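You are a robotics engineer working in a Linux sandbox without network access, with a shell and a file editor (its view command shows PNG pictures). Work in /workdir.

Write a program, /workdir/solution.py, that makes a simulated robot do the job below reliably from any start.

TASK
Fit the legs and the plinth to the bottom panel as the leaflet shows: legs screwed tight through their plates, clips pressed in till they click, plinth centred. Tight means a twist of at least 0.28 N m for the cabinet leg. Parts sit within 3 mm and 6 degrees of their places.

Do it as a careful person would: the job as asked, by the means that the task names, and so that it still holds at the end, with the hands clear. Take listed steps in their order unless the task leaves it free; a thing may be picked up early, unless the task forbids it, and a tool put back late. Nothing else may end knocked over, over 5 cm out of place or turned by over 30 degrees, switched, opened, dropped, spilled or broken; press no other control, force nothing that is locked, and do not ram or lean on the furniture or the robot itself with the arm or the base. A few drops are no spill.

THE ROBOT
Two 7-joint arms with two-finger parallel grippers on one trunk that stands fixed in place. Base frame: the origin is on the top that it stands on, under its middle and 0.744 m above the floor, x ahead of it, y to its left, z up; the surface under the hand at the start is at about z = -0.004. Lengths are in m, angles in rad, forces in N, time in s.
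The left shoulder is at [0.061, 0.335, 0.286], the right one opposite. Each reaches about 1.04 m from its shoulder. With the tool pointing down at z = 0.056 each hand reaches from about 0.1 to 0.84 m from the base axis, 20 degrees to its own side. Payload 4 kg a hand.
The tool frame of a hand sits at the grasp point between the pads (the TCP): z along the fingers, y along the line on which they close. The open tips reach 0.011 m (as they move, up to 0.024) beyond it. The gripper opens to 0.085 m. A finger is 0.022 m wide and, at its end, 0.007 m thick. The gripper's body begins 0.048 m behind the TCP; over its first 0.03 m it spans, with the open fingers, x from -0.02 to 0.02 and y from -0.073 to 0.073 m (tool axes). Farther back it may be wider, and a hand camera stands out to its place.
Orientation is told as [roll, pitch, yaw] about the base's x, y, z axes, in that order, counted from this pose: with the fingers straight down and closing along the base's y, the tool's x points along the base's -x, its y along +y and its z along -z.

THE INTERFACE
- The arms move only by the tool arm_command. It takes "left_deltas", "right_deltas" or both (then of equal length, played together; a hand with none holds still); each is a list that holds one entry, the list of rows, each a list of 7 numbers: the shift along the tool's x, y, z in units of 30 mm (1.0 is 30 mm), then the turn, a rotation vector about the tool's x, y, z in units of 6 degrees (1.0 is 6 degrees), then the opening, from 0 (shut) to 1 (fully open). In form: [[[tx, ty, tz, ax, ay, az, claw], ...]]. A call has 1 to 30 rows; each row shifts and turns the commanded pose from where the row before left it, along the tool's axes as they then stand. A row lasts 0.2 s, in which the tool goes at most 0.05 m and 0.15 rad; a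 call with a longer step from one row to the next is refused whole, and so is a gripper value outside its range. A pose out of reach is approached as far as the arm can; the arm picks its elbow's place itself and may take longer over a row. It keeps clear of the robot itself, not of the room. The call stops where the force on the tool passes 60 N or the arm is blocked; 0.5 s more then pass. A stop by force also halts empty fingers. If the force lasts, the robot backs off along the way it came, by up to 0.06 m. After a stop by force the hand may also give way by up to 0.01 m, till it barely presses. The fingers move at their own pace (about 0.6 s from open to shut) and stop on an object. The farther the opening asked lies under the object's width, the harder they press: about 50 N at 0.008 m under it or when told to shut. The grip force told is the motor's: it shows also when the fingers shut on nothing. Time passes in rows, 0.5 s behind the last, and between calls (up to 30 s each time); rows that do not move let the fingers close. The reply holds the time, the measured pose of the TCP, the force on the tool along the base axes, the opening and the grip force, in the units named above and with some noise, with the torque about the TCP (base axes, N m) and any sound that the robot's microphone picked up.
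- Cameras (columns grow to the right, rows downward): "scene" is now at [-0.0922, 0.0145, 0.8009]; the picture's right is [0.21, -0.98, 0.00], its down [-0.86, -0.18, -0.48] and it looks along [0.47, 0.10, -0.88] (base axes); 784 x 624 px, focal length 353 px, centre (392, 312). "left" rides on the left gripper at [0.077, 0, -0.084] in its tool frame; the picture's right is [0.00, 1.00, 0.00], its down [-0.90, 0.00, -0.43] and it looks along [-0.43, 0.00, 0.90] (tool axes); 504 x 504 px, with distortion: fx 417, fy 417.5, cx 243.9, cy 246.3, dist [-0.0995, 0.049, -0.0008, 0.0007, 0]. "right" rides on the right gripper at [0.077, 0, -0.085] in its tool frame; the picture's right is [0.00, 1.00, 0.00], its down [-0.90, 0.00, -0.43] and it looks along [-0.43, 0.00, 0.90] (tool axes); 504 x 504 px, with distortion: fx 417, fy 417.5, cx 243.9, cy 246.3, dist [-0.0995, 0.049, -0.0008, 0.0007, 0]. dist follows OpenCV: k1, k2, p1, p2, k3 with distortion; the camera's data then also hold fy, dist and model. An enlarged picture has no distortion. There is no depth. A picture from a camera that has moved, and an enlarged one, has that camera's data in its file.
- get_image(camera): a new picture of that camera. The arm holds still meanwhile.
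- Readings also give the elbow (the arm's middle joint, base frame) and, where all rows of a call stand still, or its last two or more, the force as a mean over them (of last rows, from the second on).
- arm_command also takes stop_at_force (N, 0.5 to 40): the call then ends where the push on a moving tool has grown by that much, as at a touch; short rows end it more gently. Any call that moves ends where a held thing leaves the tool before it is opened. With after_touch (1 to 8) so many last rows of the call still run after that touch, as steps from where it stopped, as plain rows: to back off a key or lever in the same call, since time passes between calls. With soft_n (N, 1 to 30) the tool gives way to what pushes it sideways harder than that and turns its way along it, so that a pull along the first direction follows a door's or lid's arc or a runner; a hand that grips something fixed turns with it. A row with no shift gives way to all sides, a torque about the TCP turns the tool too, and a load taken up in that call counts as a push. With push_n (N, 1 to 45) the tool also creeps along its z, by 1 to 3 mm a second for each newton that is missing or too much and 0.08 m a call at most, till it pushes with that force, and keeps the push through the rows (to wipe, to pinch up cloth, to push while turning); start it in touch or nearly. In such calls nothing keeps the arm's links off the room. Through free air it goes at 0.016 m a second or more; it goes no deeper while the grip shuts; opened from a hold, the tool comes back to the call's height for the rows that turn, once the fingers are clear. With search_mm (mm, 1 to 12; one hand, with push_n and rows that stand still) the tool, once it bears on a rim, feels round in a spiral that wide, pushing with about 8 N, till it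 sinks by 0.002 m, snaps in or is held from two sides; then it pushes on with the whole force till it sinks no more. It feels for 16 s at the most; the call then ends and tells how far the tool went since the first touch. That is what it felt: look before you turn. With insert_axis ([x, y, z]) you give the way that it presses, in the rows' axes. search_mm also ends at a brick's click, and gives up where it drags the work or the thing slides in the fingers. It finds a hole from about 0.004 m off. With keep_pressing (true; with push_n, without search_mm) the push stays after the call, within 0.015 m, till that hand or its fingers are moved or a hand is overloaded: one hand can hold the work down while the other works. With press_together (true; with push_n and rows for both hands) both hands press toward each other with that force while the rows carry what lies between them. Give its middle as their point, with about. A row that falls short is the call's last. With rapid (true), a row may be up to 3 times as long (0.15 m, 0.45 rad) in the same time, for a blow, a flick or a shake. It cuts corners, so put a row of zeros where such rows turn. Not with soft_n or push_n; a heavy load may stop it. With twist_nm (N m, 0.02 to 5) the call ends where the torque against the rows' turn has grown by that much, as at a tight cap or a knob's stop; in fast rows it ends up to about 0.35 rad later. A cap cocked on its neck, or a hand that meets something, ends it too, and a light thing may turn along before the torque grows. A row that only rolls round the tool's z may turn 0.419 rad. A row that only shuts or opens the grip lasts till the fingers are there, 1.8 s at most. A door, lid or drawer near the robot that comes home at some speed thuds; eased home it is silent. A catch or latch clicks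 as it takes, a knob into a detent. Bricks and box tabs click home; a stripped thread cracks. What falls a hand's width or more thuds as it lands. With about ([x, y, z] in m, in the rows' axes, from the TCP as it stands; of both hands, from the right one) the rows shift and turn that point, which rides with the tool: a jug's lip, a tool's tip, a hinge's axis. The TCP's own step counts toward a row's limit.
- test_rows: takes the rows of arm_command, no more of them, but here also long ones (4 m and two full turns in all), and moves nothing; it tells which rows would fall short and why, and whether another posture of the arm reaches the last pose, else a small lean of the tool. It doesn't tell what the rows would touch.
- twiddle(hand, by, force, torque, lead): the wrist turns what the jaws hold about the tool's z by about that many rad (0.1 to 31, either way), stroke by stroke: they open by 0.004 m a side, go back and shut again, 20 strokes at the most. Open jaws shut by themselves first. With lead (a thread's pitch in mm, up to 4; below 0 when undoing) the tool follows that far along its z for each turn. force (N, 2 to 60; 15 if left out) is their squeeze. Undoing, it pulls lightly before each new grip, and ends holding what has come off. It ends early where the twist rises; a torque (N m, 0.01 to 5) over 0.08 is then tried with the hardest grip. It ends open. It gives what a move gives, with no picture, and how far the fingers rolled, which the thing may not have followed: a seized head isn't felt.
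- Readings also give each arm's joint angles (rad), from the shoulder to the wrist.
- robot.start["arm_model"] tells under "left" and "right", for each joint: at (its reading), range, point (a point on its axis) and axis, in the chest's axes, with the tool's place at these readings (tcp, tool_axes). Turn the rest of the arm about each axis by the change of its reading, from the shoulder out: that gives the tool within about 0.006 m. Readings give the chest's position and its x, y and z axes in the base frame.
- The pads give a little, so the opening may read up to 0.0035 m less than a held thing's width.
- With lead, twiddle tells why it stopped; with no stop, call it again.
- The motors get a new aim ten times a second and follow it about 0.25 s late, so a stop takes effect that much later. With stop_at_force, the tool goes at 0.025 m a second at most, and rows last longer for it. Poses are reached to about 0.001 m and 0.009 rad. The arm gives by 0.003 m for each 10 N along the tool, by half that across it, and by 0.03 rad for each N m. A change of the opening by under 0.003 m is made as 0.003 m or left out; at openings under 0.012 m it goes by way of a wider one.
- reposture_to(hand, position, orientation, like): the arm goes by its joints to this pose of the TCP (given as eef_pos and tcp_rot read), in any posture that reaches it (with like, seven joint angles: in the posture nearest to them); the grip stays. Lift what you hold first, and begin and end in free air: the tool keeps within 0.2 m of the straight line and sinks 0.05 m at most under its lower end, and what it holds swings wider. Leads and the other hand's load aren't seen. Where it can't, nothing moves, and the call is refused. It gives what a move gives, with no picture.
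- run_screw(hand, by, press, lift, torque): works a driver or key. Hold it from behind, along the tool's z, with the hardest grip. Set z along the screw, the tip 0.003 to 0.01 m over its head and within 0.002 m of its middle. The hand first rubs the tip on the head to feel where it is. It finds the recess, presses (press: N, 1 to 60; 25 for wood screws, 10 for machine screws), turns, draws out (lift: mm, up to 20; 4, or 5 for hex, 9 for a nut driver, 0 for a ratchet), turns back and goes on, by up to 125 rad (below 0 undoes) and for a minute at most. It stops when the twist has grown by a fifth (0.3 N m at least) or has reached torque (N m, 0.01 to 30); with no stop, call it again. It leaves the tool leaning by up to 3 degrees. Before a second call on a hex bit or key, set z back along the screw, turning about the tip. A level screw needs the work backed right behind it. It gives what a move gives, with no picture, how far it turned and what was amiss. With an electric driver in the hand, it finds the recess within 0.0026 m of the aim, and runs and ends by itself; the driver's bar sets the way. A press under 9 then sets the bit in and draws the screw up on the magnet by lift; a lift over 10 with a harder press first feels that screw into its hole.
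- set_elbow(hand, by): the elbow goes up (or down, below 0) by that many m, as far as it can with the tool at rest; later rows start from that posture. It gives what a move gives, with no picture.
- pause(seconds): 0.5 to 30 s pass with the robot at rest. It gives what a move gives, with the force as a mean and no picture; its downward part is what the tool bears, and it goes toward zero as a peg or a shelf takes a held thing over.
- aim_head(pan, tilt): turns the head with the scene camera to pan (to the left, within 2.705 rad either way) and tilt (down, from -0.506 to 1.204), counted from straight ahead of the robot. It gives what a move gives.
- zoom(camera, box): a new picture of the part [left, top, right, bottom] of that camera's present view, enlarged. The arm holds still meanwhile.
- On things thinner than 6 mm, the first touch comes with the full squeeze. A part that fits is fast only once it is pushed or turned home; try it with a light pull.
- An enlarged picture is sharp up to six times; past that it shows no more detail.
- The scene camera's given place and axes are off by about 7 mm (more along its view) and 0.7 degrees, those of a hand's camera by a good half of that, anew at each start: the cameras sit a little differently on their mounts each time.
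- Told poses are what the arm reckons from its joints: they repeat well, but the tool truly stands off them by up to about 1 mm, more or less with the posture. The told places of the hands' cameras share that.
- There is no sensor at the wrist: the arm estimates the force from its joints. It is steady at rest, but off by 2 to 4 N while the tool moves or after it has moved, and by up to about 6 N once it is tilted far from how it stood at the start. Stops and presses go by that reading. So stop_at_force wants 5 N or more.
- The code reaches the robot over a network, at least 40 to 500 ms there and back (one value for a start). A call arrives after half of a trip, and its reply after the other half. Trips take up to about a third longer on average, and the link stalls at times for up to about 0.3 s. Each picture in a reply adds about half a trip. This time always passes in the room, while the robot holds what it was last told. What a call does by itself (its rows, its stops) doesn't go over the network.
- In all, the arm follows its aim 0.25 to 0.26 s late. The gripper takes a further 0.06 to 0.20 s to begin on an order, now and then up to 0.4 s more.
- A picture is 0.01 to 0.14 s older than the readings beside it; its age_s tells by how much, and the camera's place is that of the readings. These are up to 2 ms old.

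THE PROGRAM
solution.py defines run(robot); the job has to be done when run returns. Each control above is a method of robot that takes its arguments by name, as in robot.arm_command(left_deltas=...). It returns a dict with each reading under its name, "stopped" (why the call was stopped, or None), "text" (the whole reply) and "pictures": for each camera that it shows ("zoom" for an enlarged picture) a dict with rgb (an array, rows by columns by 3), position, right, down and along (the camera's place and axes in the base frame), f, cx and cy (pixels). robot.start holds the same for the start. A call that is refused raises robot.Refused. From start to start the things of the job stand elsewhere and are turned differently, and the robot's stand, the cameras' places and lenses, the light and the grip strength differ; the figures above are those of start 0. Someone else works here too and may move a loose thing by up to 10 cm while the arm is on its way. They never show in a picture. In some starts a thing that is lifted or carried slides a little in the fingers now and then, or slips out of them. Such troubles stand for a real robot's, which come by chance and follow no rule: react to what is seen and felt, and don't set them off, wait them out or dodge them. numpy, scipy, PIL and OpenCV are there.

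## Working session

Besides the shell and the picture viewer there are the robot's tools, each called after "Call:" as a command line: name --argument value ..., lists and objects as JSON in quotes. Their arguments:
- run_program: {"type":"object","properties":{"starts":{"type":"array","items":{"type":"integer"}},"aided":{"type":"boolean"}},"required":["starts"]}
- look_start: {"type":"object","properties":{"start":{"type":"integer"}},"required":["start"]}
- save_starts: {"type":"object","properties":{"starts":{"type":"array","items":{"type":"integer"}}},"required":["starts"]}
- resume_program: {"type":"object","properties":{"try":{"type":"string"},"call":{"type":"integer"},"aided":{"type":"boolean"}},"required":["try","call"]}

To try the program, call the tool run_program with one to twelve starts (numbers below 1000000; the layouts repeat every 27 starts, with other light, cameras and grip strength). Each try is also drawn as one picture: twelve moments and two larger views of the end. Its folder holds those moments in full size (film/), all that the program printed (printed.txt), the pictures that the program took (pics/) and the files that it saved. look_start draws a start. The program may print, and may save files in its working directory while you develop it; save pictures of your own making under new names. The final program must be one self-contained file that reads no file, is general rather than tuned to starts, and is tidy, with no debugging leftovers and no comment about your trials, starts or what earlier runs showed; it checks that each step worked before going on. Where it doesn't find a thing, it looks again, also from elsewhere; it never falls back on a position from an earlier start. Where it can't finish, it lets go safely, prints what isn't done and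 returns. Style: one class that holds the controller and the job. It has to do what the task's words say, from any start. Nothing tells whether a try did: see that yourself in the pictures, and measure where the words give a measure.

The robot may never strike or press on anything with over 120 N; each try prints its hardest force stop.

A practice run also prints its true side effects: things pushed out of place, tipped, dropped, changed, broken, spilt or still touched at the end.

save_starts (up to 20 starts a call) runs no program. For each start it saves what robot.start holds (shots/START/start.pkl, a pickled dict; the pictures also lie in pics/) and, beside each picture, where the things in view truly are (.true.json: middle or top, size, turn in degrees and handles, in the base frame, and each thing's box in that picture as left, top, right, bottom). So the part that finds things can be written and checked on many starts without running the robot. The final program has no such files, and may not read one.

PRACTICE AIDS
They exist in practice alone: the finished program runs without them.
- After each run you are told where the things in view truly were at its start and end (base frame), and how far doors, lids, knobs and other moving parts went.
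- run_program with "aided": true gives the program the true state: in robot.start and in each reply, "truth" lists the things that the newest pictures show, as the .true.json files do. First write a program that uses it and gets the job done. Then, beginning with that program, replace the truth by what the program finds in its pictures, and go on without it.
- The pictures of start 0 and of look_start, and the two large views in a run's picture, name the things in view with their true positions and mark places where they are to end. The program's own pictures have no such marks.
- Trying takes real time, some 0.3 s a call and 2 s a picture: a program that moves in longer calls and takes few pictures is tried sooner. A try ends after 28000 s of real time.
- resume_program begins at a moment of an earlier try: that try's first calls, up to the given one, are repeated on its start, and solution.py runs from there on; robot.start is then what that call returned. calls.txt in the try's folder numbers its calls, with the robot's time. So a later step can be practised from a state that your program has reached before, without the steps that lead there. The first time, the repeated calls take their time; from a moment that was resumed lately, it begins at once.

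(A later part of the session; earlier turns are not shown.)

```bash
cd /workdir && wc -l src/*.py dev/*.py && cat build.sh && cat dev/lib.py && cat dev/sub.py && cat dev/trace.py
```

```text
    65 src/a_geom.py
   119 src/b_shapes.py
   165 src/c_vision.py
   164 src/d_room.py
   101 src/e_arm.py
   226 src/f_find.py
    46 src/g_grasps.py
   353 src/m_robot.py
   225 src/n_job.py
    57 dev/base0.py
    30 dev/e1.py
    40 dev/e2.py
    14 dev/e3.py
    60 dev/lib.py
    10 dev/mont.py
    14 dev/ortho0.py
    16 dev/sub.py
    12 dev/t1.py
    15 dev/t10.py
    19 dev/t11.py
    10 dev/t12.py
    18 dev/t13.py
    22 dev/t2.py
    14 dev/t3.py
    10 dev/t4.py
    11 dev/t5.py
    16 dev/t6.py
    12 dev/t7.py
    14 dev/t8.py
     9 dev/t9.py
    44 dev/trace.py
    17 dev/truthmap.py
  1948 total
#!/bin/bash
# usage: build.sh [extra dev files...]
cd /workdir; cat src/*.py "$@" > solution.py; python3 -m py_compile solution.py
import glob,json,pickle,sys,time,os
for _f in sorted(glob.glob('/workdir/src/*.py')): exec(compile(open(_f).read(),_f,'exec'))
np.set_printoptions(precision=4,suppress=True,linewidth=170)
def load(path,corr=np.eye(4)):
    d=json.load(open(path.replace('.png','.json'))); d['rgb']=cv2.imread(path)[...,::-1].copy()
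    if 'dist' in d:
        K=np.array([[d['f'],0,d['cx']-.5],[0,d['fy'],d['cy']-.5],[0,0,1]]); K2=K.copy(); K2[1,1]=d['f']
        d['rgb']=cv2.undistort(d['rgb'],K,np.array(d['dist']),None,K2)
    return make_view(d,corr)
def draw(view,items,k=1):
    im=cv2.resize(np.ascontiguousarray(view.rgb[...,::-1]),None,fx=k,fy=k,interpolation=cv2.INTER_CUBIC)
    for shape,pose in items:
        idx,px,n,o=drawn_edges(shape,pose,view)
        for p,oo in zip(px,o): cv2.circle(im,tuple(int(v) for v in np.round(((p+.5)*k-.5)*16)),14,(0,255,0) if oo else (255,255,0),-1,cv2.LINE_AA,4)
    return im
def sheet(ims,cols,out='/workdir/tmp/a.png',size=None):
    if size: ims=[cv2.resize(i,None,fx=size/max(i.shape[:2]),fy=size/max(i.shape[:2]),interpolation=cv2.INTER_AREA) for i in ims]
    H=max(i.shape[0] for i in ims); W=max(i.shape[1] for i in ims)
    ims=[cv2.copyMakeBorder(i,0,H-i.shape[0],0,W-i.shape[1],0) for i in ims]
    while len(ims)%cols: ims.append(np.zeros_like(ims[0]))
    cv2.imwrite(out,np.vstack([np.hstack(ims[k:k+cols]) for k in range(0,len(ims),cols)]))
def show(T): return 'p=%s r=%s'%(np.round(place_of(T)*1e3,2),np.round(np.degrees(turn_of(T)),2))
M0=shift([0.0767,-0.0005,-0.0833]); M0[:3,:3]=np.c_[[0,1,0],unit(np.array([-0.9025,0,-0.4307])),unit(np.array([-0.4307,0,0.9025]))]
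def records(run):
    run=run if run.startswith('/') else '/workdir/runs/'+run
    f=open(run+'/views.pkl','rb'); out=[]
    while True:
        try: d=pickle.load(f)
        except (EOFError,pickle.UnpicklingError): return out
        d['run']=run; out.append(d)
def unpack(d):
    v=load(d['run']+'/'+d['file'])
    for a,b in d.items(): setattr(v,a,b)
    v.blind=cv2.imdecode(d['blind'],0); return v
def offline(d):
    "a job object in the state of a recorded view"
    s=int(d['run'].split('start')[-1])%27
    j=PlinthBaseJob(SimpleNamespace(start=pickle.load(open(f'/workdir/shots/{s}/start.pkl','rb'))))
    j.state.update(d['state']); j.bench=d['bench']; j.top=d['top']; j.mount=d['mount']; j.told_mount=d['told']
    j.things=[SimpleNamespace(**p) for p in d['parts']]; j.held={h:(SimpleNamespace(**x) if x else None) for h,x in d['held'].items()}
    return j
KIND={'bottom panel':'panel','leg plate':'plate','cabinet leg':'leg','plinth clip':'clip','plinth board':'plinth'}
def centre_of(kind): c=SHAPES[kind].corners; return (c.min(0)+c.max(0))/2
def upright_truth(t): k=KIND[t['name']]; return shift(t['centre'])@turn(Z,np.radians(t['yaw']))@shift(-centre_of(k))
DATA=sorted([os.path.basename(r) for r in glob.glob('/workdir/runs/01[012]_start*') if not r.endswith(('010_start0','011_start23'))],key=lambda r:int(r.split('start')[1]))
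def scans_of(run):
    R=records(run)[9:]; S=[[unpack(d) for d in R[i:i+3]] for i in range(0,len(R)-2,3)]
    return [s for s in S if s[0].pose[2,3]>0.36],[s for s in S if s[0].pose[2,3]<=0.36],R[0]['bench'],all_truth(run)
def map_image(H,bench,u,truth=(),k=330):
    g=np.moveaxis(np.mgrid[0:int(0.8*k),0:int(1.5*k)],0,-1)/k
    P=(bench.back-g[...,:1])*bench.way+(u+0.75-g[...,1:])*bench.along
    im=cv2.applyColorMap((np.sqrt(H[cell_of(P)].clip(0)/0.28)*255).astype(np.uint8),cv2.COLORMAP_TURBO)
    for t in truth:
        c=np.array(t['centre'])
        if KIND.get(t['name']) in('plate','leg','clip'): cv2.circle(im,(int((u+0.75-c@bench.along)*k),int((bench.back-c@bench.way)*k)),3,(255,255,255),1)
    return im
def all_truth(run):
    tr=pickle.load(open('/workdir/runs/'+run+'/truth.pkl','rb')) if os.path.exists('/workdir/runs/'+run+'/truth.pkl') else []
    for f in glob.glob('/workdir/shots/%d/pics/*.true.json'%(int(run.split('start')[1])%27)): tr+=json.load(open(f))['things']
    return list({(t['name'],tuple(t['centre'])):t for t in tr if 'centre' in t}.values())
def sub(f,a,b,n=1):
    f=f if f.startswith('/') else '/workdir/src/'+f
    s=open(f).read(); assert s.count(a)>=1,(f,a); assert n==0 or s.count(a)==n,(s.count(a),a); open(f,'w').write(s.replace(a,b))
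def redef(f,name,new):
    "replace a whole def (top-level or method) by new text"
    import re
    f=f if f.startswith('/') else '/workdir/src/'+f
    L=open(f).read().split('\n')
    i=[k for k,l in enumerate(L) if re.match(r'\s*def '+name+r'\(',l)]; assert len(i)==1,(name,i); i=i[0]
    ind=len(L[i])-len(L[i].lstrip()); j=i+1
    while j<len(L) and (not L[j].strip() or len(L[j])-len(L[j].lstrip())>ind): j+=1
    while not L[j-1].strip(): j-=1
    new=new.strip('\n')
    if not new:
        while j<len(L) and not L[j].strip(): j+=1
    open(f,'w').write('\n'.join(L[:i]+(new.split('\n') if new else [])+L[j:]))


# ======== dev tracing
import time as _time, pickle as _pickle
np.set_printoptions(precision=4,suppress=True,linewidth=170)
def show(T): return 'p=%s r=%s'%(np.round(place_of(T)*1e3,2),np.round(np.degrees(turn_of(T)),2))
_LOG=open('trace.txt','w',buffering=1); _T0=_time.time(); _VIEWS=open('views.pkl','wb'); _N=[0]
def log(*a): print(*a,file=_LOG)
_call=PlinthBaseJob.call
def _traced(self,name,**k):
    t=_time.time(); c0=self.state.get('clock')
    h=k.get('hand') or ('left' if 'left_deltas' in k else 'right' if 'right_deltas' in k else None)
    q0=self.posture(h) if h else None
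    try: r=_call(self,name,**k)
    except RuntimeError as e: log('   REFUSED',name,e,{a:np.round(b,3) if isinstance(b,list) else b for a,b in k.items() if 'deltas' not in a}); raise
    _N[0]+=1
    if h and name!='test_rows':
        extra={a:b for a,b in k.items() if 'deltas' not in a and a not in('hand','position','orientation','like')}
        if 'like' in k: extra='dq %.2f off %.2f q %s'%(np.abs(q0-k['like']).max(),np.abs(self.posture(h)-k['like']).max(),np.round(self.posture(h),2))
        news={a:b for a,b in r.items() if not a.startswith(('left','right','chest','head','hardest','stops so')) and a not in('text','pictures','truth','clock','stopped')}
        log('   #%d t=%.1f(+%.1f) real %.0f(+%.1f)'%(_N[0],r['clock'],r['clock']-c0,_time.time()-_T0,_time.time()-t),name[:9],h[0],'p',r[h+'_eef_pos'],'F',r[h+'_force'],'T',r[h+'_wrist_torque'],'w',r[h+'_opening'],r[h+'_grasp_force'],extra or '',('STOP '+r['stopped']) if r['stopped'] else '',news or '')
    return r
PlinthBaseJob.call=_traced
_look=PlinthBaseJob.look; _NV=[0]
def _tlook(self,camera,*a,**k):
    v=_look(self,camera,*a,**k); import sys,glob
    v.n=_NV[0]; _NV[0]+=1
    d={a:b for a,b in vars(v).items() if a not in('colour','rgb','blind')}
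    d.update(blind=cv2.imencode('.png',v.blind)[1],file=max(glob.glob('pics/*_zoom.png'),key=lambda f:int(f[5:].split('_')[0])),camera=camera,why=[n for n in (sys._getframe(i).f_code.co_name for i in (1,2,3,4)) if n not in('_l2','_tlook','<listcomp>','<genexpr>')][0],truth=self.state.get('truth'),
             state={a:b for a,b in self.state.items() if a.startswith(('left_','right_','clock'))},bench=self.bench,top=self.top,mount=dict(self.mount),told=dict(self.told_mount),
             parts=[dict(vars(p)) for p in self.things],held={h:(dict(vars(x)) if x else None) for h,x in self.held.items()})
    _pickle.dump(d,_VIEWS); _VIEWS.flush()
    log('   view',v.n,camera,d['why'],d['file'])
    return v
PlinthBaseJob.look=_tlook
def _watch(name):
    f=getattr(PlinthBaseJob,name)
    def g(self,*a,**k):
        t=_time.process_time(); log('>',name,*[np.round(x,3) if isinstance(x,np.ndarray) and x.ndim==1 else (x.kind,np.round(place_of(x.pose),3)) if hasattr(x,'kind') else x if isinstance(x,(str,int,float)) else '' for x in a])
        try: return f(self,*a,**k)
        except RuntimeError as e: log('FAIL',name,e); raise
    setattr(PlinthBaseJob,name,g)
for _n in ('scan','make_room','inspect','pick','fit_part','set_down','tighten','insert'):
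    if hasattr(PlinthBaseJob,_n): _watch(_n)
```

```bash
cd /workdir && cat src/a_geom.py src/b_shapes.py
```

```text
import itertools
from types import SimpleNamespace

import cv2
import numpy as np
from scipy.ndimage import distance_transform_edt
from scipy.sparse.csgraph import dijkstra
from scipy.spatial import ConvexHull
from scipy.spatial.transform import Rotation

HANDS = ("left", "right")
X, Y, Z = np.eye(3)
FINGERS_DOWN = np.diag([-1.0, 1.0, -1.0, 1.0])


# ---------------------------------------------------------------- poses

def unit(v):
    return v / np.maximum(np.linalg.norm(v, axis=-1, keepdims=True), 1e-12)


def shift(v):
    """The 4x4 pose (or poses) of a plain shift."""
    v = np.asarray(v, float)
    pose = np.tile(np.eye(4), v.shape[:-1] + (1, 1))
    pose[..., :3, 3] = v
    return pose


def turn(axis, angle=1.0):
    """The 4x4 pose (or poses) of a turn by the rotation vector axis * angle."""
    vectors = np.asarray(angle, float)[..., None] * axis
    pose = np.tile(np.eye(4), vectors.shape[:-1] + (1, 1))
    matrices = Rotation.from_rotvec(vectors.reshape(-1, 3)).as_matrix()
    pose[..., :3, :3] = matrices.reshape(vectors.shape[:-1] + (3, 3))
    return pose


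def inverse(pose):
    return np.linalg.inv(pose)


def apply(pose, points):
    """Points (n, 3) carried by a pose, or by each of many poses."""
    return points @ np.swapaxes(pose[..., :3, :3], -1, -2) + pose[..., None, :3, 3]


def place_of(pose, point=(0.0, 0.0, 0.0)):
    return pose[..., :3, :3] @ np.asarray(point, float) + pose[..., :3, 3]


def turn_of(pose):
    return Rotation.from_matrix(pose[..., :3, :3]).as_rotvec()


def heading(v):
    return np.arctan2(v[..., 1], v[..., 0])


def wrap(angle):
    return (angle + np.pi) % (2 * np.pi) - np.pi


def length(v):
    return np.linalg.norm(v, axis=-1)


# ---------------------------------------------------------------- shapes (drawn in mm)

def lathe(profile, at=(0, 0), sides=40):
    """The corners of a round body with the given (radius, z) profile."""
    a = np.arange(sides) * 2 * np.pi / sides
    return np.vstack([np.c_[at[0] + r * np.cos(a), at[1] + r * np.sin(a), np.full(sides, z)] for r, z in profile])


def block(xs, ys, zs):
    return np.array(list(itertools.product(xs, ys, zs)), float)


def inside(solids, points):
    found = np.zeros(len(points), bool)
    for planes in solids:
        found |= (points @ planes[:, :3].T + planes[:, 3]).max(1) < 0
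    return found


def crossed(solids, points, target):
    """Which of the lines from the points to the target pass through one of the convex solids."""
    found = np.zeros(len(points), bool)
    for planes in solids:
        start = points @ planes[:, :3].T + planes[:, 3] + 5e-5
        rate = (target - points) @ planes[:, :3].T
        at = -start / np.where(np.abs(rate) < 1e-12, 1e-12, rate)
        found |= np.where(rate < -1e-12, at, 0).max(1).clip(0) < np.where(rate < -1e-12, 1, at).min(1).clip(None, 1)
    return found


def make_shape(pieces, holes=(), spacing=2.0):
    """A model of convex pieces [(corners, colour)] and holes [(x, y, z, radius, +-1)], with points on its edges."""
    hulls = [ConvexHull(corners * 1e-3) for corners, _ in pieces]
    solids = [np.unique(hull.equations.round(7), axis=0) for hull in hulls]
    rows = []
    for hull in hulls:
        for i, neighbours in enumerate(hull.neighbors):
            for j in neighbours[neighbours > i]:
                n1, n2 = hull.equations[i, :3], hull.equations[j, :3]
                if n1 @ n2 < 0.9999:
                    a, b = hull.points[np.intersect1d(hull.simplices[i], hull.simplices[j])]
                    count = max(1, round(length(b - a) * 1e3 / spacing))
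                    rows += [(a + (b - a) * (k + 0.5) / count, (b - a) / count, n1, n2) for k in range(count)]
    rows = np.array(rows)
    point, n1, n2 = rows[:, 0], rows[:, 2], rows[:, 3]
    filled = sum(inside(solids, point + 2e-4 * way).astype(int) for way in (n1 + n2, n1 - 0.9 * n2, n2 - 0.9 * n1))
    rows = list(rows[filled % 2 == 0])
    for x, y, z, radius, side in holes:
        for a in np.arange(16) * np.pi / 8:
            out = np.array([np.cos(a), np.sin(a), 0.0]) * radius * 1e-3
            rows.append(np.array([np.array([x, y, z]) * 1e-3 + out, np.cross(Z, out) * np.pi / 8, side * Z, side * Z]))
    rows = np.array(rows)
    random = np.random.default_rng(0)
    faces = np.concatenate([hull.points[hull.simplices] for hull in hulls])
    area = length(np.cross(faces[:, 1] - faces[:, 0], faces[:, 2] - faces[:, 0]))
    pick = random.choice(len(faces), 300, p=area / area.sum())
    skin = np.einsum("nk,nkj->nj", random.dirichlet([1, 1, 1], len(pick)), faces[pick])
    outward = np.concatenate([hull.equations[:, :3] for hull in hulls])[pick]
    colour = np.concatenate([np.full(len(hull.simplices), c) for hull, (_, c) in zip(hulls, pieces)])[pick]
    return SimpleNamespace(
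        solids=solids, pieces=[hull.points[hull.vertices] for hull in hulls],
        corners=np.vstack([hull.points[hull.vertices] for hull in hulls]),
        edge=rows[:, 0], along=rows[:, 1], n1=rows[:, 2], n2=rows[:, 3],
        sharp=~((0.8 < (rows[:, 2] * rows[:, 3]).sum(1)) & ((rows[:, 2] * rows[:, 3]).sum(1) < 0.9999)),
        skin=skin, outward=outward, colour=colour)


DARK, RED, METAL, WHITE, GREY, WOOD = range(6)
SOCKETS = np.array([(x, y, 0) for x in (-112, 112) for y in (-50, 50)]) * 1e-3
CLIP_SEATS = np.array([(x, -88, 0) for x in (-50, 50)]) * 1e-3
PANEL_HOLES = ([(x * 1e3, y * 1e3, 0, 8, 1) for x, y, _ in SOCKETS]
               + [(x * 1e3 + np.sign(x) * 34, y * 1e3, 0, 3.5, 1) for x, y, _ in SOCKETS]
               + [(x * 1e3 + side, y * 1e3, 0, 3.5, 1) for x, y, _ in CLIP_SEATS for side in (-11, 11)])

# Each part's origin lies on the face that bears when it is fitted; its z then points up.
SHAPES = {
    "panel": make_shape([(block((-160, 160), (-100, 100), (-16, 0)), WHITE)], PANEL_HOLES, 6),
    "plate": make_shape(
        [(lathe([(24, 0), (24, 6)]), DARK), (lathe([(17, 6), (17, 20)]), DARK),
         (np.array([(x, s * y, z) for x, y in ((10, 20), (40, 10), (42, 8.6), (43, 6.2))
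                    for s in (-1, 1) for z in (0, 6)]), DARK),
         (lathe([(6, -8), (7.5, -6.5), (7.5, 0)], sides=20), DARK),
         (lathe([(2, -8), (3, -6.5), (3, 0)], (34, 0), 12), DARK)],
        [(0, 0, 20, 4.6, 1), (0, 0, -8, 4.6, -1)]),
    "leg": make_shape(
        [(lathe([(3, -32), (3.9, -31), (3.9, 0)], sides=16), METAL), (lathe([(15, 0), (15, 48)]), METAL),
         (lathe([(20.7, 48), (20.7, 64)]), DARK)]),
    "clip": make_shape(
        [(block((-17, 17), (-9.5, 9.5), (0, 4)), RED), (block((-17, 17), (5.5, 9.5), (4, 24)), RED),
         (block((-17, 17), (-9.5, -5.5), (4, 24)), RED)]
        + [(lathe([(1.8, -7), (3, -5), (3, 0)], (x, 0), 12), RED) for x in (-11, 11)]),
    "plinth": make_shape([(block((-150, 150), (-5, 5), (0, 76)), GREY)], spacing=5),
    "rest": make_shape([(block((-100, 100), (-18, 18), (-6, 20)), WOOD)], spacing=5),
    "plate holder": make_shape([(block((-100, 100), (-110, 110), (-14, 0)), WOOD)], spacing=6),
    "leg holder": make_shape([(block((-75, 75), (-75, 75), (-40, 0)), WOOD)], spacing=6),
}


def make_pads(opening):
    """The two finger pads in the tool's frame."""
    tip = finger_reach(opening) * 1e3
    arc = [(6 + 5 * np.cos(a), tip - 5 + 5 * np.sin(a)) for a in np.linspace(0, np.pi / 2, 6)] + [(11, tip - 37.5)]
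    return make_shape([(np.array([(s * x, side * (opening * 500 + y), z) for x, z in arc for s in (-1, 1)
                                  for y in (0, 6.5)]), DARK) for side in (-1, 1)])


def finger_reach(opening):
    """How far the finger tips stand beyond the TCP: the pads swing on links of 57 mm."""
    return np.sqrt(0.0572 ** 2 - (opening / 2 - 0.0053) ** 2) - 0.0326


def finger_blocks(opening):
    """Corners of blocks in the tool's frame that hold the fingers, as far as the hand's camera sees them."""
    y, z = opening * 500, finger_reach(opening) * 1e3
    blocks = [block((-11.3, 11.3), (y - 0.4, y + 7), (z - 38, z)), block((-8, 8), (y + 5, y + 15), (z - 45, z - 9)),
              np.vstack([block((-20, 20), (y - 0.5, y + 22), (z - 50, z - 37)), block((-20, 20), (5, 70), (-75,))])]
    return [corners * [1, side, 1] * 1e-3 for corners in blocks for side in (-1, 1)]
```

```bash
cd /workdir && cat src/g_grasps.py src/m_robot.py
```

```text
# ---------------------------------------------------------------- grasps and seats

def make_grasps(rows):
    """Grasps from rows of: the point gripped (mm), the jaws' bearing, the tilt about them, width, cost, fit for fitting."""
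    points, *rest = zip(*rows)
    bearing, tilt, width, cost, final = map(np.array, rest)
    back = (0.009 - finger_reach(width * 1e-3))[:, None] * Z
    poses = shift(np.array(points) * 1e-3) @ turn(Z, np.radians(bearing)) @ turn(Y, np.radians(tilt)) @ FINGERS_DOWN @ shift(back)
    return SimpleNamespace(pose=poses, width=width * 1e-3, cost=cost, final=final)


# A positive tilt leans the hand so that its camera is on top.
GRASPS = {
    "plate": make_grasps(
        [((0, 0, 13.3 + 4 * np.cos(np.radians(tilt)) + 6 * abs(np.sin(np.radians(tilt)))), bearing, tilt, 34,
          abs(tilt - 10) / 60, True) for bearing in range(0, 360, 15) for tilt in (-30, -15, 0, 15, 30, 45, 60)]),
    "leg": make_grasps(
        [((0, 0, 57), 0, tilt, 41.4, abs(tilt - 35) / 100, 10 <= tilt <= 65) for tilt in range(-130, 131, 10)]
        + [((0, 0, 22), 0, tilt, 30, 1.5, tilt == 60) for tilt in (-120, -90, -60, 60, 90, 120, 140)]
        + [((0, 0, -14), 0, tilt, 7.8, 2.5, False) for tilt in (-120, -90, 90, 120, 140)]),
    "clip": make_grasps(
        [((0, out * np.sin(np.radians(tilt)), 12 + out * np.cos(np.radians(tilt))), 90, tilt, 34,
          out / 10 + 0.5 * (tilt < 0), -45 <= tilt <= 65) for tilt in range(-180, 180, 10) for out in (3, 6.5, 10)]
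        + [((out * np.sin(np.radians(tilt)), 0, 12 + out * np.cos(np.radians(tilt))), 0, tilt, 19,
            out / 10 + 0.5 * (tilt < 0), -45 <= tilt <= 65) for tilt in range(-180, 180, 10) for out in (3, 10)]),
    "plinth": make_grasps(
        [((x, 0, 60), 0, tilt, 10, abs(x) / 60 + abs(tilt) / 40, True)
         for x in (-60, -30, 0, 30, 60) for tilt in (-30, -15, 0, 15, 30, 45)]),
}
SAME_WAYS = {"plate": turn(Z, [0]), "leg": turn(Z, np.arange(24) * np.pi / 12),
             "clip": turn(Z, [0, np.pi]), "plinth": turn(Z, [0, np.pi])}
SEATS = {"plate": shift(SOCKETS) @ turn(Z, np.pi * (SOCKETS[:, 0] < 0)), "leg": shift(SOCKETS + 0.02 * Z),
         "clip": shift(CLIP_SEATS), "plinth": shift([CLIP_SEATS.mean(0) + 0.004 * Z])}


def way_out(tools):
    """The way up between the jaws."""
    jaws = tools[..., :3, 1]
    return unit(Z - jaws * jaws[..., 2:])


def rolled_level(pose):
    """A leg's pose, turned about its own axis till its y is level."""
    return pose @ turn(Z, np.arctan2(pose[2, 1], pose[2, 0]))


# ---------------------------------------------------------------- the robot and its job

FULL_OPENING = 0.085
HOVER = 0.075
STEREO_STEPS = np.array([(0, 0, 0), (0.12, -0.07, 0), (-0.07, -0.12, 0)])
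SWINGS = np.array([0, 0.3, -0.3, 0.65, -0.65])
FOLDS = [(-0.15, 0, 1.75, 0, 1.4), (0.15, 0, 1.2, 0, 1.7), (0.12, 0, 0.5, 0, 1.0), (0.45, 0, 0.7, 0, 1.7)]


class PlinthBaseJob:
    """Drives the two arms through the leaflet's steps. A step that goes wrong raises RuntimeError."""

    def __init__(self, robot):
        self.robot = robot
        self.state = dict(robot.start)
        chest = shift(self.state["chest position"])
        self.arm = {hand: make_arm(self.state["arm_model"][hand], chest) for hand in HANDS}
        self.opening = dict.fromkeys(HANDS, FULL_OPENING)
        self.held = dict.fromkeys(HANDS)
        self.told_mount = {hand: inverse(self.tool(hand)) @ make_view(self.state["pictures"][hand]).pose
                           for hand in HANDS}
        self.mount = dict(self.told_mount)
        self.bench = None
        self.top = 0.0
        self.heights = np.full(MAP_SIZE, TALLEST, np.float32)
        self.things = []
        self.panel = None
        self.field = distance_field(self.heights)

    # ------------------------------------------------------------ readings and plain moves

    def call(self, name, **arguments):
        try:
            reply = getattr(self.robot, name)(**arguments)
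        except self.robot.Refused as refusal:
            raise RuntimeError(f"{name} was refused: {refusal}") from None
        self.state.update(reply)
        return reply

    def tool(self, hand):
        pose = shift(self.state[hand + "_eef_pos"])
        pose[:3, :3] = Rotation.from_euler("xyz", self.state[hand + "_tcp_rot"]).as_matrix()
        return pose @ FINGERS_DOWN

    def posture(self, hand):
        return np.array(self.state[hand + "_joint angles"])

    def gap(self, hand):
        return self.state[hand + "_opening"]

    def force(self, hand):
        return np.array(self.state[hand + "_force"])

    def play(self, hand, steps, **options):
        """Play steps (poses, each in the frame of the one before) as rows; returns why they were stopped, if so."""
        claw = min(self.opening[hand] / FULL_OPENING, 1.0)
        rows = [[*map(float, place_of(step) / 0.03), *map(float, turn_of(step) / np.radians(6)), float(claw)]
                for step in steps]
        for first in range(0, len(rows), 30):
            reply = self.call("arm_command", **{hand + "_deltas": [rows[first:first + 30]]}, **options)
            if reply["stopped"]:
                return reply["stopped"]
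        return None

    def line(self, hand, goal, pace=0.04, **options):
        """Go straight to a tool pose, by at most pace a row."""
        start = self.tool(hand)
        change = inverse(start) @ goal
        count = int(max(length(place_of(change)) / pace, length(turn_of(change)) / 0.13)) + 1
        share = np.linspace(0, 1, count + 1)
        poses = shift(share[:, None] * place_of(change)) @ turn(turn_of(change), share)
        return self.play(hand, inverse(poses[:-1]) @ poses[1:], **options)

    def glide(self, hand, goal, pace=0.04):
        """A straight move through free air."""
        stopped = self.line(hand, goal, pace)
        if stopped:
            raise RuntimeError(stopped)

    def grip(self, hand, opening):
        self.opening[hand] = min(opening, FULL_OPENING)
        self.play(hand, [np.eye(4)])

    # ------------------------------------------------------------ keeping clear

    def map_obstacles(self, without=None):
        heights = self.heights.copy()
        for part in self.things:
            if part is not without:
                stamp(heights, SHAPES[part.kind], shift(-self.top * Z) @ part.pose)
        self.field = distance_field(heights)

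    def moving_balls(self, hand, postures, balls):
        places, tools = forward(self.arm[hand], postures)
        return np.concatenate([link_balls(places), carried_balls(balls, tools)], 1)

    def body_balls(self, hand):
        return self.moving_balls(hand, self.posture(hand)[None], hand_balls(self.gap(hand)))[0]

    def load_balls(self, hand):
        """Balls in the tool's frame for the hand as it is now, with what it holds."""
        balls, held = hand_balls(self.gap(hand)), self.held[hand]
        if held is None:
            return balls
        skin = apply(held.pose, SHAPES[held.kind].skin[:60])
        return np.vstack([balls, np.c_[skin, np.full(len(skin), 0.015 if held.kind == "plinth" else 0.005)]])

    def room_gap(self, balls):
        """For each set of balls (n, m, 4) the least gap to the wall, the mast and the things on the bench."""
        things = field_gap(self.field, balls - [0, 0, self.top, 0])
        wall = self.bench.back - 0.015 - balls[..., :3] @ self.bench.way - balls[..., 3]
        over = balls[..., 2] - self.top - balls[..., 3]
        over = np.where(balls[..., 3] < 0.0045, (over - 0.001) * 10, over)
        return np.minimum(np.minimum(np.minimum(things, wall), over).min(1), ball_gap(balls, MAST_BALLS))

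    def hand_gap(self, balls, poses):
        balls = carried_balls(balls, poses)
        columns = np.vstack([column_balls(arm) for arm in self.arm.values()])
        return np.minimum(self.room_gap(balls), ball_gap(balls, columns))

    def arm_gap(self, hand, postures, balls=None):
        """The least gap that the arm keeps in each posture; with balls, also the hand, and to the other arm."""
        other = other_hand(hand)
        places, tools = forward(self.arm[hand], postures)
        links = link_balls(places)
        wrist = np.c_[places[:, 5], np.full(len(places), 0.13)][:, None]
        gap = np.minimum(self.room_gap(links[:, 1:]),
                         ball_gap(np.concatenate([links, wrist], 1), column_balls(self.arm[other], 0.4)))
        if balls is None:
            return gap
        moving = np.concatenate([links, carried_balls(balls, tools)], 1)
        return np.minimum(np.minimum(gap, self.hand_gap(balls, tools)), ball_gap(moving, self.body_balls(other)) - 0.02)

    def best_posture(self, hand, paths, start):
        """For tool paths (n, k, 4, 4): the posture to begin each in, and its cost (infinite where there is none)."""
        count, stops = paths.shape[:2]
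        poses = np.broadcast_to(paths[:, None], (count, len(SWINGS), stops, 4, 4)).reshape(-1, 4, 4)
        angles, room = solve_posture(self.arm[hand], poses, np.tile(np.repeat(SWINGS, stops), count))
        angles, room = angles.reshape(-1, stops, 7), room.reshape(-1, stops).min(1)
        fine = (room > 0.03) & (np.abs(np.diff(angles, axis=1)).max((1, 2), initial=0) < 1.0)
        cost = np.full(len(angles), np.inf)
        if fine.any():
            gap = self.arm_gap(hand, angles[fine].reshape(-1, 7)).reshape(-1, stops).min(1)
            straight_wrist = (0.35 - np.abs(angles[fine, :, 5]).min(1)).clip(0)
            cost[fine] = (np.where(gap > 0.012, 0, np.inf) + 6 * (0.25 - room[fine]).clip(0) + 3 * straight_wrist
                          + (0 if start is None else 0.25 * np.abs(angles[fine, 0] - start).max(1)))
        cost = cost.reshape(count, -1) + np.abs(SWINGS)
        best = cost.argmin(1)
        return angles.reshape(count, -1, stops, 7)[np.arange(count), best, 0], cost.min(1)

    def route(self, hand, goal):
        """Postures that lead to the goal by clear, straight joint moves; none if there is no way."""
        arm, start, balls = self.arm[hand], self.posture(hand), self.load_balls(hand)
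        random = np.random.default_rng(0)
        nodes = [start, goal]
        for end in (start, goal):
            for height in (0.06, 0.14, 0.25, 0.36):
                raised = shift(height * Z) @ forward(arm, end[None])[1]
                options = solve_posture(arm, np.repeat(raised, len(SWINGS), 0), SWINGS)[0]
                nodes.append(options[length(options - end).argmin()])
        for share in random.uniform(0, 1, 120):
            node = start + (goal - start) * (share + random.normal(0, 0.25, 7)).clip(0, 1)
            nodes.append(node + random.normal([0, -0.4, 0, 0, 0, 0, 0], [0.3, 0.3, 0.1, 0.35, 0.3, 0.4, 0.1]))
        nodes = np.array(nodes).clip(arm.low + 0.01, arm.high - 0.01)
        gaps = self.arm_gap(hand, nodes, balls)
        if gaps[1] < 0:
            return []
        keep = (gaps > 0.03) | (np.arange(len(nodes)) < 2)
        nodes, gaps = nodes[keep], gaps[keep]
        apart = np.abs(nodes[:, None] - nodes[None])
        costs, cleared = apart.max(2) + 0.1 * apart.sum(2) + 0.4, set()
        for _ in range(400):
            before = dijkstra(costs, indices=0, return_predecessors=True)[1]
            if before[1] < 0:
                break
            chain = [1]
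            while chain[0] != 0:
                chain.insert(0, before[chain[0]])
            for a, b in zip(chain, chain[1:]):
                if (a, b) not in cleared:
                    way = np.linspace(nodes[a], nodes[b], int(apart[a, b].max() / 0.04) + 3)
                    gone = np.linspace(0, apart[a, b].max(), len(way))
                    wanted = np.minimum(gaps[a] + 0.04 * gone, gaps[b] + 0.04 * gone[::-1]).clip(None, 0.024) - 0.004
                    if (self.arm_gap(hand, way, balls) < wanted).any():
                        costs[a, b] = costs[b, a] = np.inf
                        break
                    cleared.add((a, b))
            else:
                return list(nodes[chain[1:]])
        return []

    def swing_to(self, hand, goal):
        """A straight joint move, in halves wherever the tool would stray far from a straight line."""
        start = self.posture(hand)
        poses = forward(self.arm[hand], np.linspace(start, goal, 21))[1]
        path = place_of(poses)
        stray = length(path - np.linspace(path[0], path[-1], 21)).max()
        if stray > 0.16 or path[:, 2].min() < path[[0, -1], 2].min() - 0.035:
            self.swing_to(hand, (start + goal) / 2)
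            self.swing_to(hand, goal)
            return
        angles = Rotation.from_matrix((poses[-1] @ FINGERS_DOWN)[:3, :3]).as_euler("xyz")
        reply = self.call("reposture_to", hand=hand, position=path[-1].tolist(), orientation=angles.tolist(),
                          like=goal.tolist())
        if reply["stopped"]:
            raise RuntimeError(reply["stopped"])

    def travel(self, hand, goal):
        nodes = self.route(hand, goal)
        for node in nodes:
            self.swing_to(hand, node)
        return bool(nodes)

    def make_room(self, hand, wanted):
        """Fold the arm away from the balls, with as little travel as will do."""
        arm, now = self.arm[hand], self.posture(hand)
        options = np.array([[bearing, *fold, 0] for bearing in np.arange(-2.8, 2.9, 0.2) for fold in FOLDS]) * arm.sense
        options[:, 6] = now[6].clip(-2.5, 2.5)
        balls = self.load_balls(hand)
        options = np.vstack([now, options[self.arm_gap(hand, options, balls) > 0.035]])
        apart = ball_gap(self.moving_balls(hand, options, balls[balls[:, 3] > 0.01]), wanted[wanted[:, 3] > 0.01])
        cost = np.abs(options - now).max(1) + 12 * (0.2 - apart).clip(0)
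        for goal in options[np.argsort(cost)[:6]]:
            if np.abs(goal - now).max() < 0.1 or self.travel(hand, goal):
                return

    def go(self, hand, goal):
        """Bring the arm to a posture; the other one gives way first if it stands anywhere near."""
        moving = self.moving_balls(hand, np.linspace(self.posture(hand), goal, 12), self.load_balls(hand))
        gaps = ball_gap(moving, self.body_balls(other_hand(hand)))
        if gaps[3:].min() < 0.05 or gaps[-1] < 0.14:
            self.make_room(other_hand(hand), np.vstack(moving))
        if not self.travel(hand, goal):
            raise RuntimeError(f"no clear way for the {hand} arm")

    # ------------------------------------------------------------ looking

    def robot_balls(self, camera):
        """The balls of the robot that may hide something from a camera, but for those of its own hand."""
        balls = [MAST_BALLS[:-1] if camera == "scene" else MAST_BALLS]
        for hand in HANDS:
            links = link_balls(forward(self.arm[hand], self.posture(hand)[None])[0])[0]
            balls += [column_balls(self.arm[hand]), links if hand == camera else self.body_balls(hand)]
        return np.vstack(balls)

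    def look(self, camera, points=None):
        """A picture, enlarged round the points if there are any, with what the robot hides marked blind."""
        start = self.robot.start["pictures"][camera]
        size = np.array(np.shape(start["rgb"])[1::-1])
        low, high = np.zeros(2), size
        if points is not None:
            lens = SimpleNamespace(pose=self.tool(camera) @ self.mount[camera], f=0.98 * start["f"],
                                   centre=np.array([start["cx"], start["cy"]]))
            pixels = project(lens, points).clip(0, size)
            side = min(max(np.ptp(pixels, axis=0).max() + 30, 110), size.min())
            low = ((pixels.min(0) + pixels.max(0) - side) / 2).clip(0, size - side)
            high = low + side
        picture = self.call("zoom", camera=camera, box=[int(v) for v in (*low, *high)])["pictures"]["zoom"]
        if camera == "scene":
            view = make_view(picture)
        else:
            view = make_view(picture, inverse(self.told_mount[camera]) @ self.mount[camera])
            view.tool = view.pose @ inverse(self.mount[camera])
            for corners in finger_blocks(self.gap(camera)):
                hide(view, apply(view.tool, corners))
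        hide_balls(view, self.robot_balls(camera))
        return view

    def calibrate(self, hand):
        """Find how the hand's camera truly sits, from where it sees the finger pads."""
        self.grip(hand, 0.06)
        pads, tool = make_pads(self.gap(hand)), self.tool(hand)
        view = self.look(hand)
        view.blind[:] = 0
        index, _, normals, _ = drawn_edges(pads, view.tool, view)
        shifts = grid(0.012, 0.012, 0.016, step=0.0012) @ view.pose[:3, :3].T
        scores = score_shifts(edge_maps(scaled(view.colour, 0.4)), 0.4, view, apply(view.tool, pads.edge[index]),
                              direction_layers(normals), shifts)
        slack = np.diag([0.004 ** -2] * 3 + [0.015 ** -2] * 3)
        fits = [fit_pose(pads, guess, [view], (2, 1.5, 1, 0.7, 0.7), slack)
                for guess in shift(shifts[np.argsort(-scores)[:8]]) @ view.tool]
        pose = max(fits, key=lambda fit: fit[1])[0]
        self.mount[hand] = inverse(pose) @ view.pose
        views = [self.look(hand, apply(tool, corners)) for corners in pads.pieces]
        for view in views:
            view.blind[:] = 0
        pose, share = fit_pose(pads, views[0].tool, views, (0.8, 0.6, 0.4, 0.3, 0.25, 0.25), slack)
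        self.mount[hand] = inverse(pose) @ views[0].pose
        self.grip(hand, FULL_OPENING)
        return share

    def find_wall(self):
        views = []
        for pan in (-0.9, 0.0, 0.9):
            self.call("aim_head", pan=pan, tilt=1.15)
            views.append(self.look("scene"))
        self.bench = find_bench(views)

    def find_viewpoint(self, target, distance, hands=HANDS):
        """The hand and posture that put a camera most nearly over the target, with room to shift about."""
        leans = [(0, 0)] + list(itertools.product((0.2, 0.4, 0.65), np.arange(8) * np.pi / 4))
        lean, bearing, roll = np.array([(*pair, r) for pair in leans for r in np.arange(12) * np.pi / 6]).T
        cameras = (shift(target) @ turn(Z, bearing) @ turn(Y, lean) @ turn(Z, roll - bearing) @ shift(distance * Z)
                   @ turn(X, np.pi - 0.08))
        sight = target + np.linspace(0.15, 1, 12)[:, None] * (place_of(cameras) - target)[:, None]
        sight = np.concatenate([sight, np.full(sight.shape[:2] + (1,), 0.02)], -1)
        fixed = np.vstack([MAST_BALLS] + [column_balls(arm) for arm in self.arm.values()])
        hidden = (np.minimum(field_gap(self.field, sight[:, 2:] - [0, 0, self.top, 0]).min(1), ball_gap(sight, fixed)) < 0)
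        options = []
        for hand in hands:
            paths = cameras[:, None] @ shift(STEREO_STEPS * distance) @ inverse(self.mount[hand])
            gap = self.hand_gap(hand_balls(FULL_OPENING), paths.reshape(-1, 4, 4)).reshape(len(paths), -1).min(1)
            clear = np.flatnonzero(gap > 0.02)
            if len(clear):
                postures, cost = self.best_posture(hand, paths[clear], self.posture(hand))
                cost += 2 * lean[clear] + 5 * hidden[clear] + length(target - self.arm[hand].points[0])
                options.append((cost.min(), hand, postures[cost.argmin()]))
        cost, hand, posture = min(options, key=lambda option: option[0], default=(np.inf, None, None))
        if cost == np.inf:
            raise RuntimeError("no camera can be brought over that place")
        return hand, posture

    def scan(self, target, distance):
        hand, posture = self.find_viewpoint(target, distance)
        self.go(hand, posture)
        if self.opening[hand] < FULL_OPENING and self.held[hand] is None:
            self.grip(hand, FULL_OPENING)
        camera = self.tool(hand) @ self.mount[hand]
        views = [self.look(hand)]
        for step in STEREO_STEPS[1:] * distance:
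            self.glide(hand, camera @ shift(step) @ inverse(self.mount[hand]))
            views.append(self.look(hand))
        prepare(views)
        return views

    def survey(self, centre, half, distance):
        """Scan the bench on either side of a point, each time where the most is still unseen."""
        spots = grid(half, 0.35, 0, step=0.025) @ [self.bench.along, self.bench.way, Z]
        spots += (centre @ self.bench.along) * self.bench.along + (self.bench.back - 0.385) * self.bench.way
        nearness = np.exp(-(length(spots[:, None] - spots) / 0.21) ** 4)
        unseen, scans, target = np.ones(len(spots)), [], centre
        while (nearness @ unseen).max() > 22:
            target = spots[(nearness @ unseen * (1 - 0.3 * length(spots - target))).argmax()]
            unseen[length(spots - target) < 0.08] = 0
            nearness[length(spots - target) < 0.1] = 0
            try:
                scans.append(self.scan(target + 0.03 * Z, distance))
            except RuntimeError:
                continue
            unseen[in_sight(scans[-1][0], project(scans[-1][0], spots), 12)] = 0
        return scans
```

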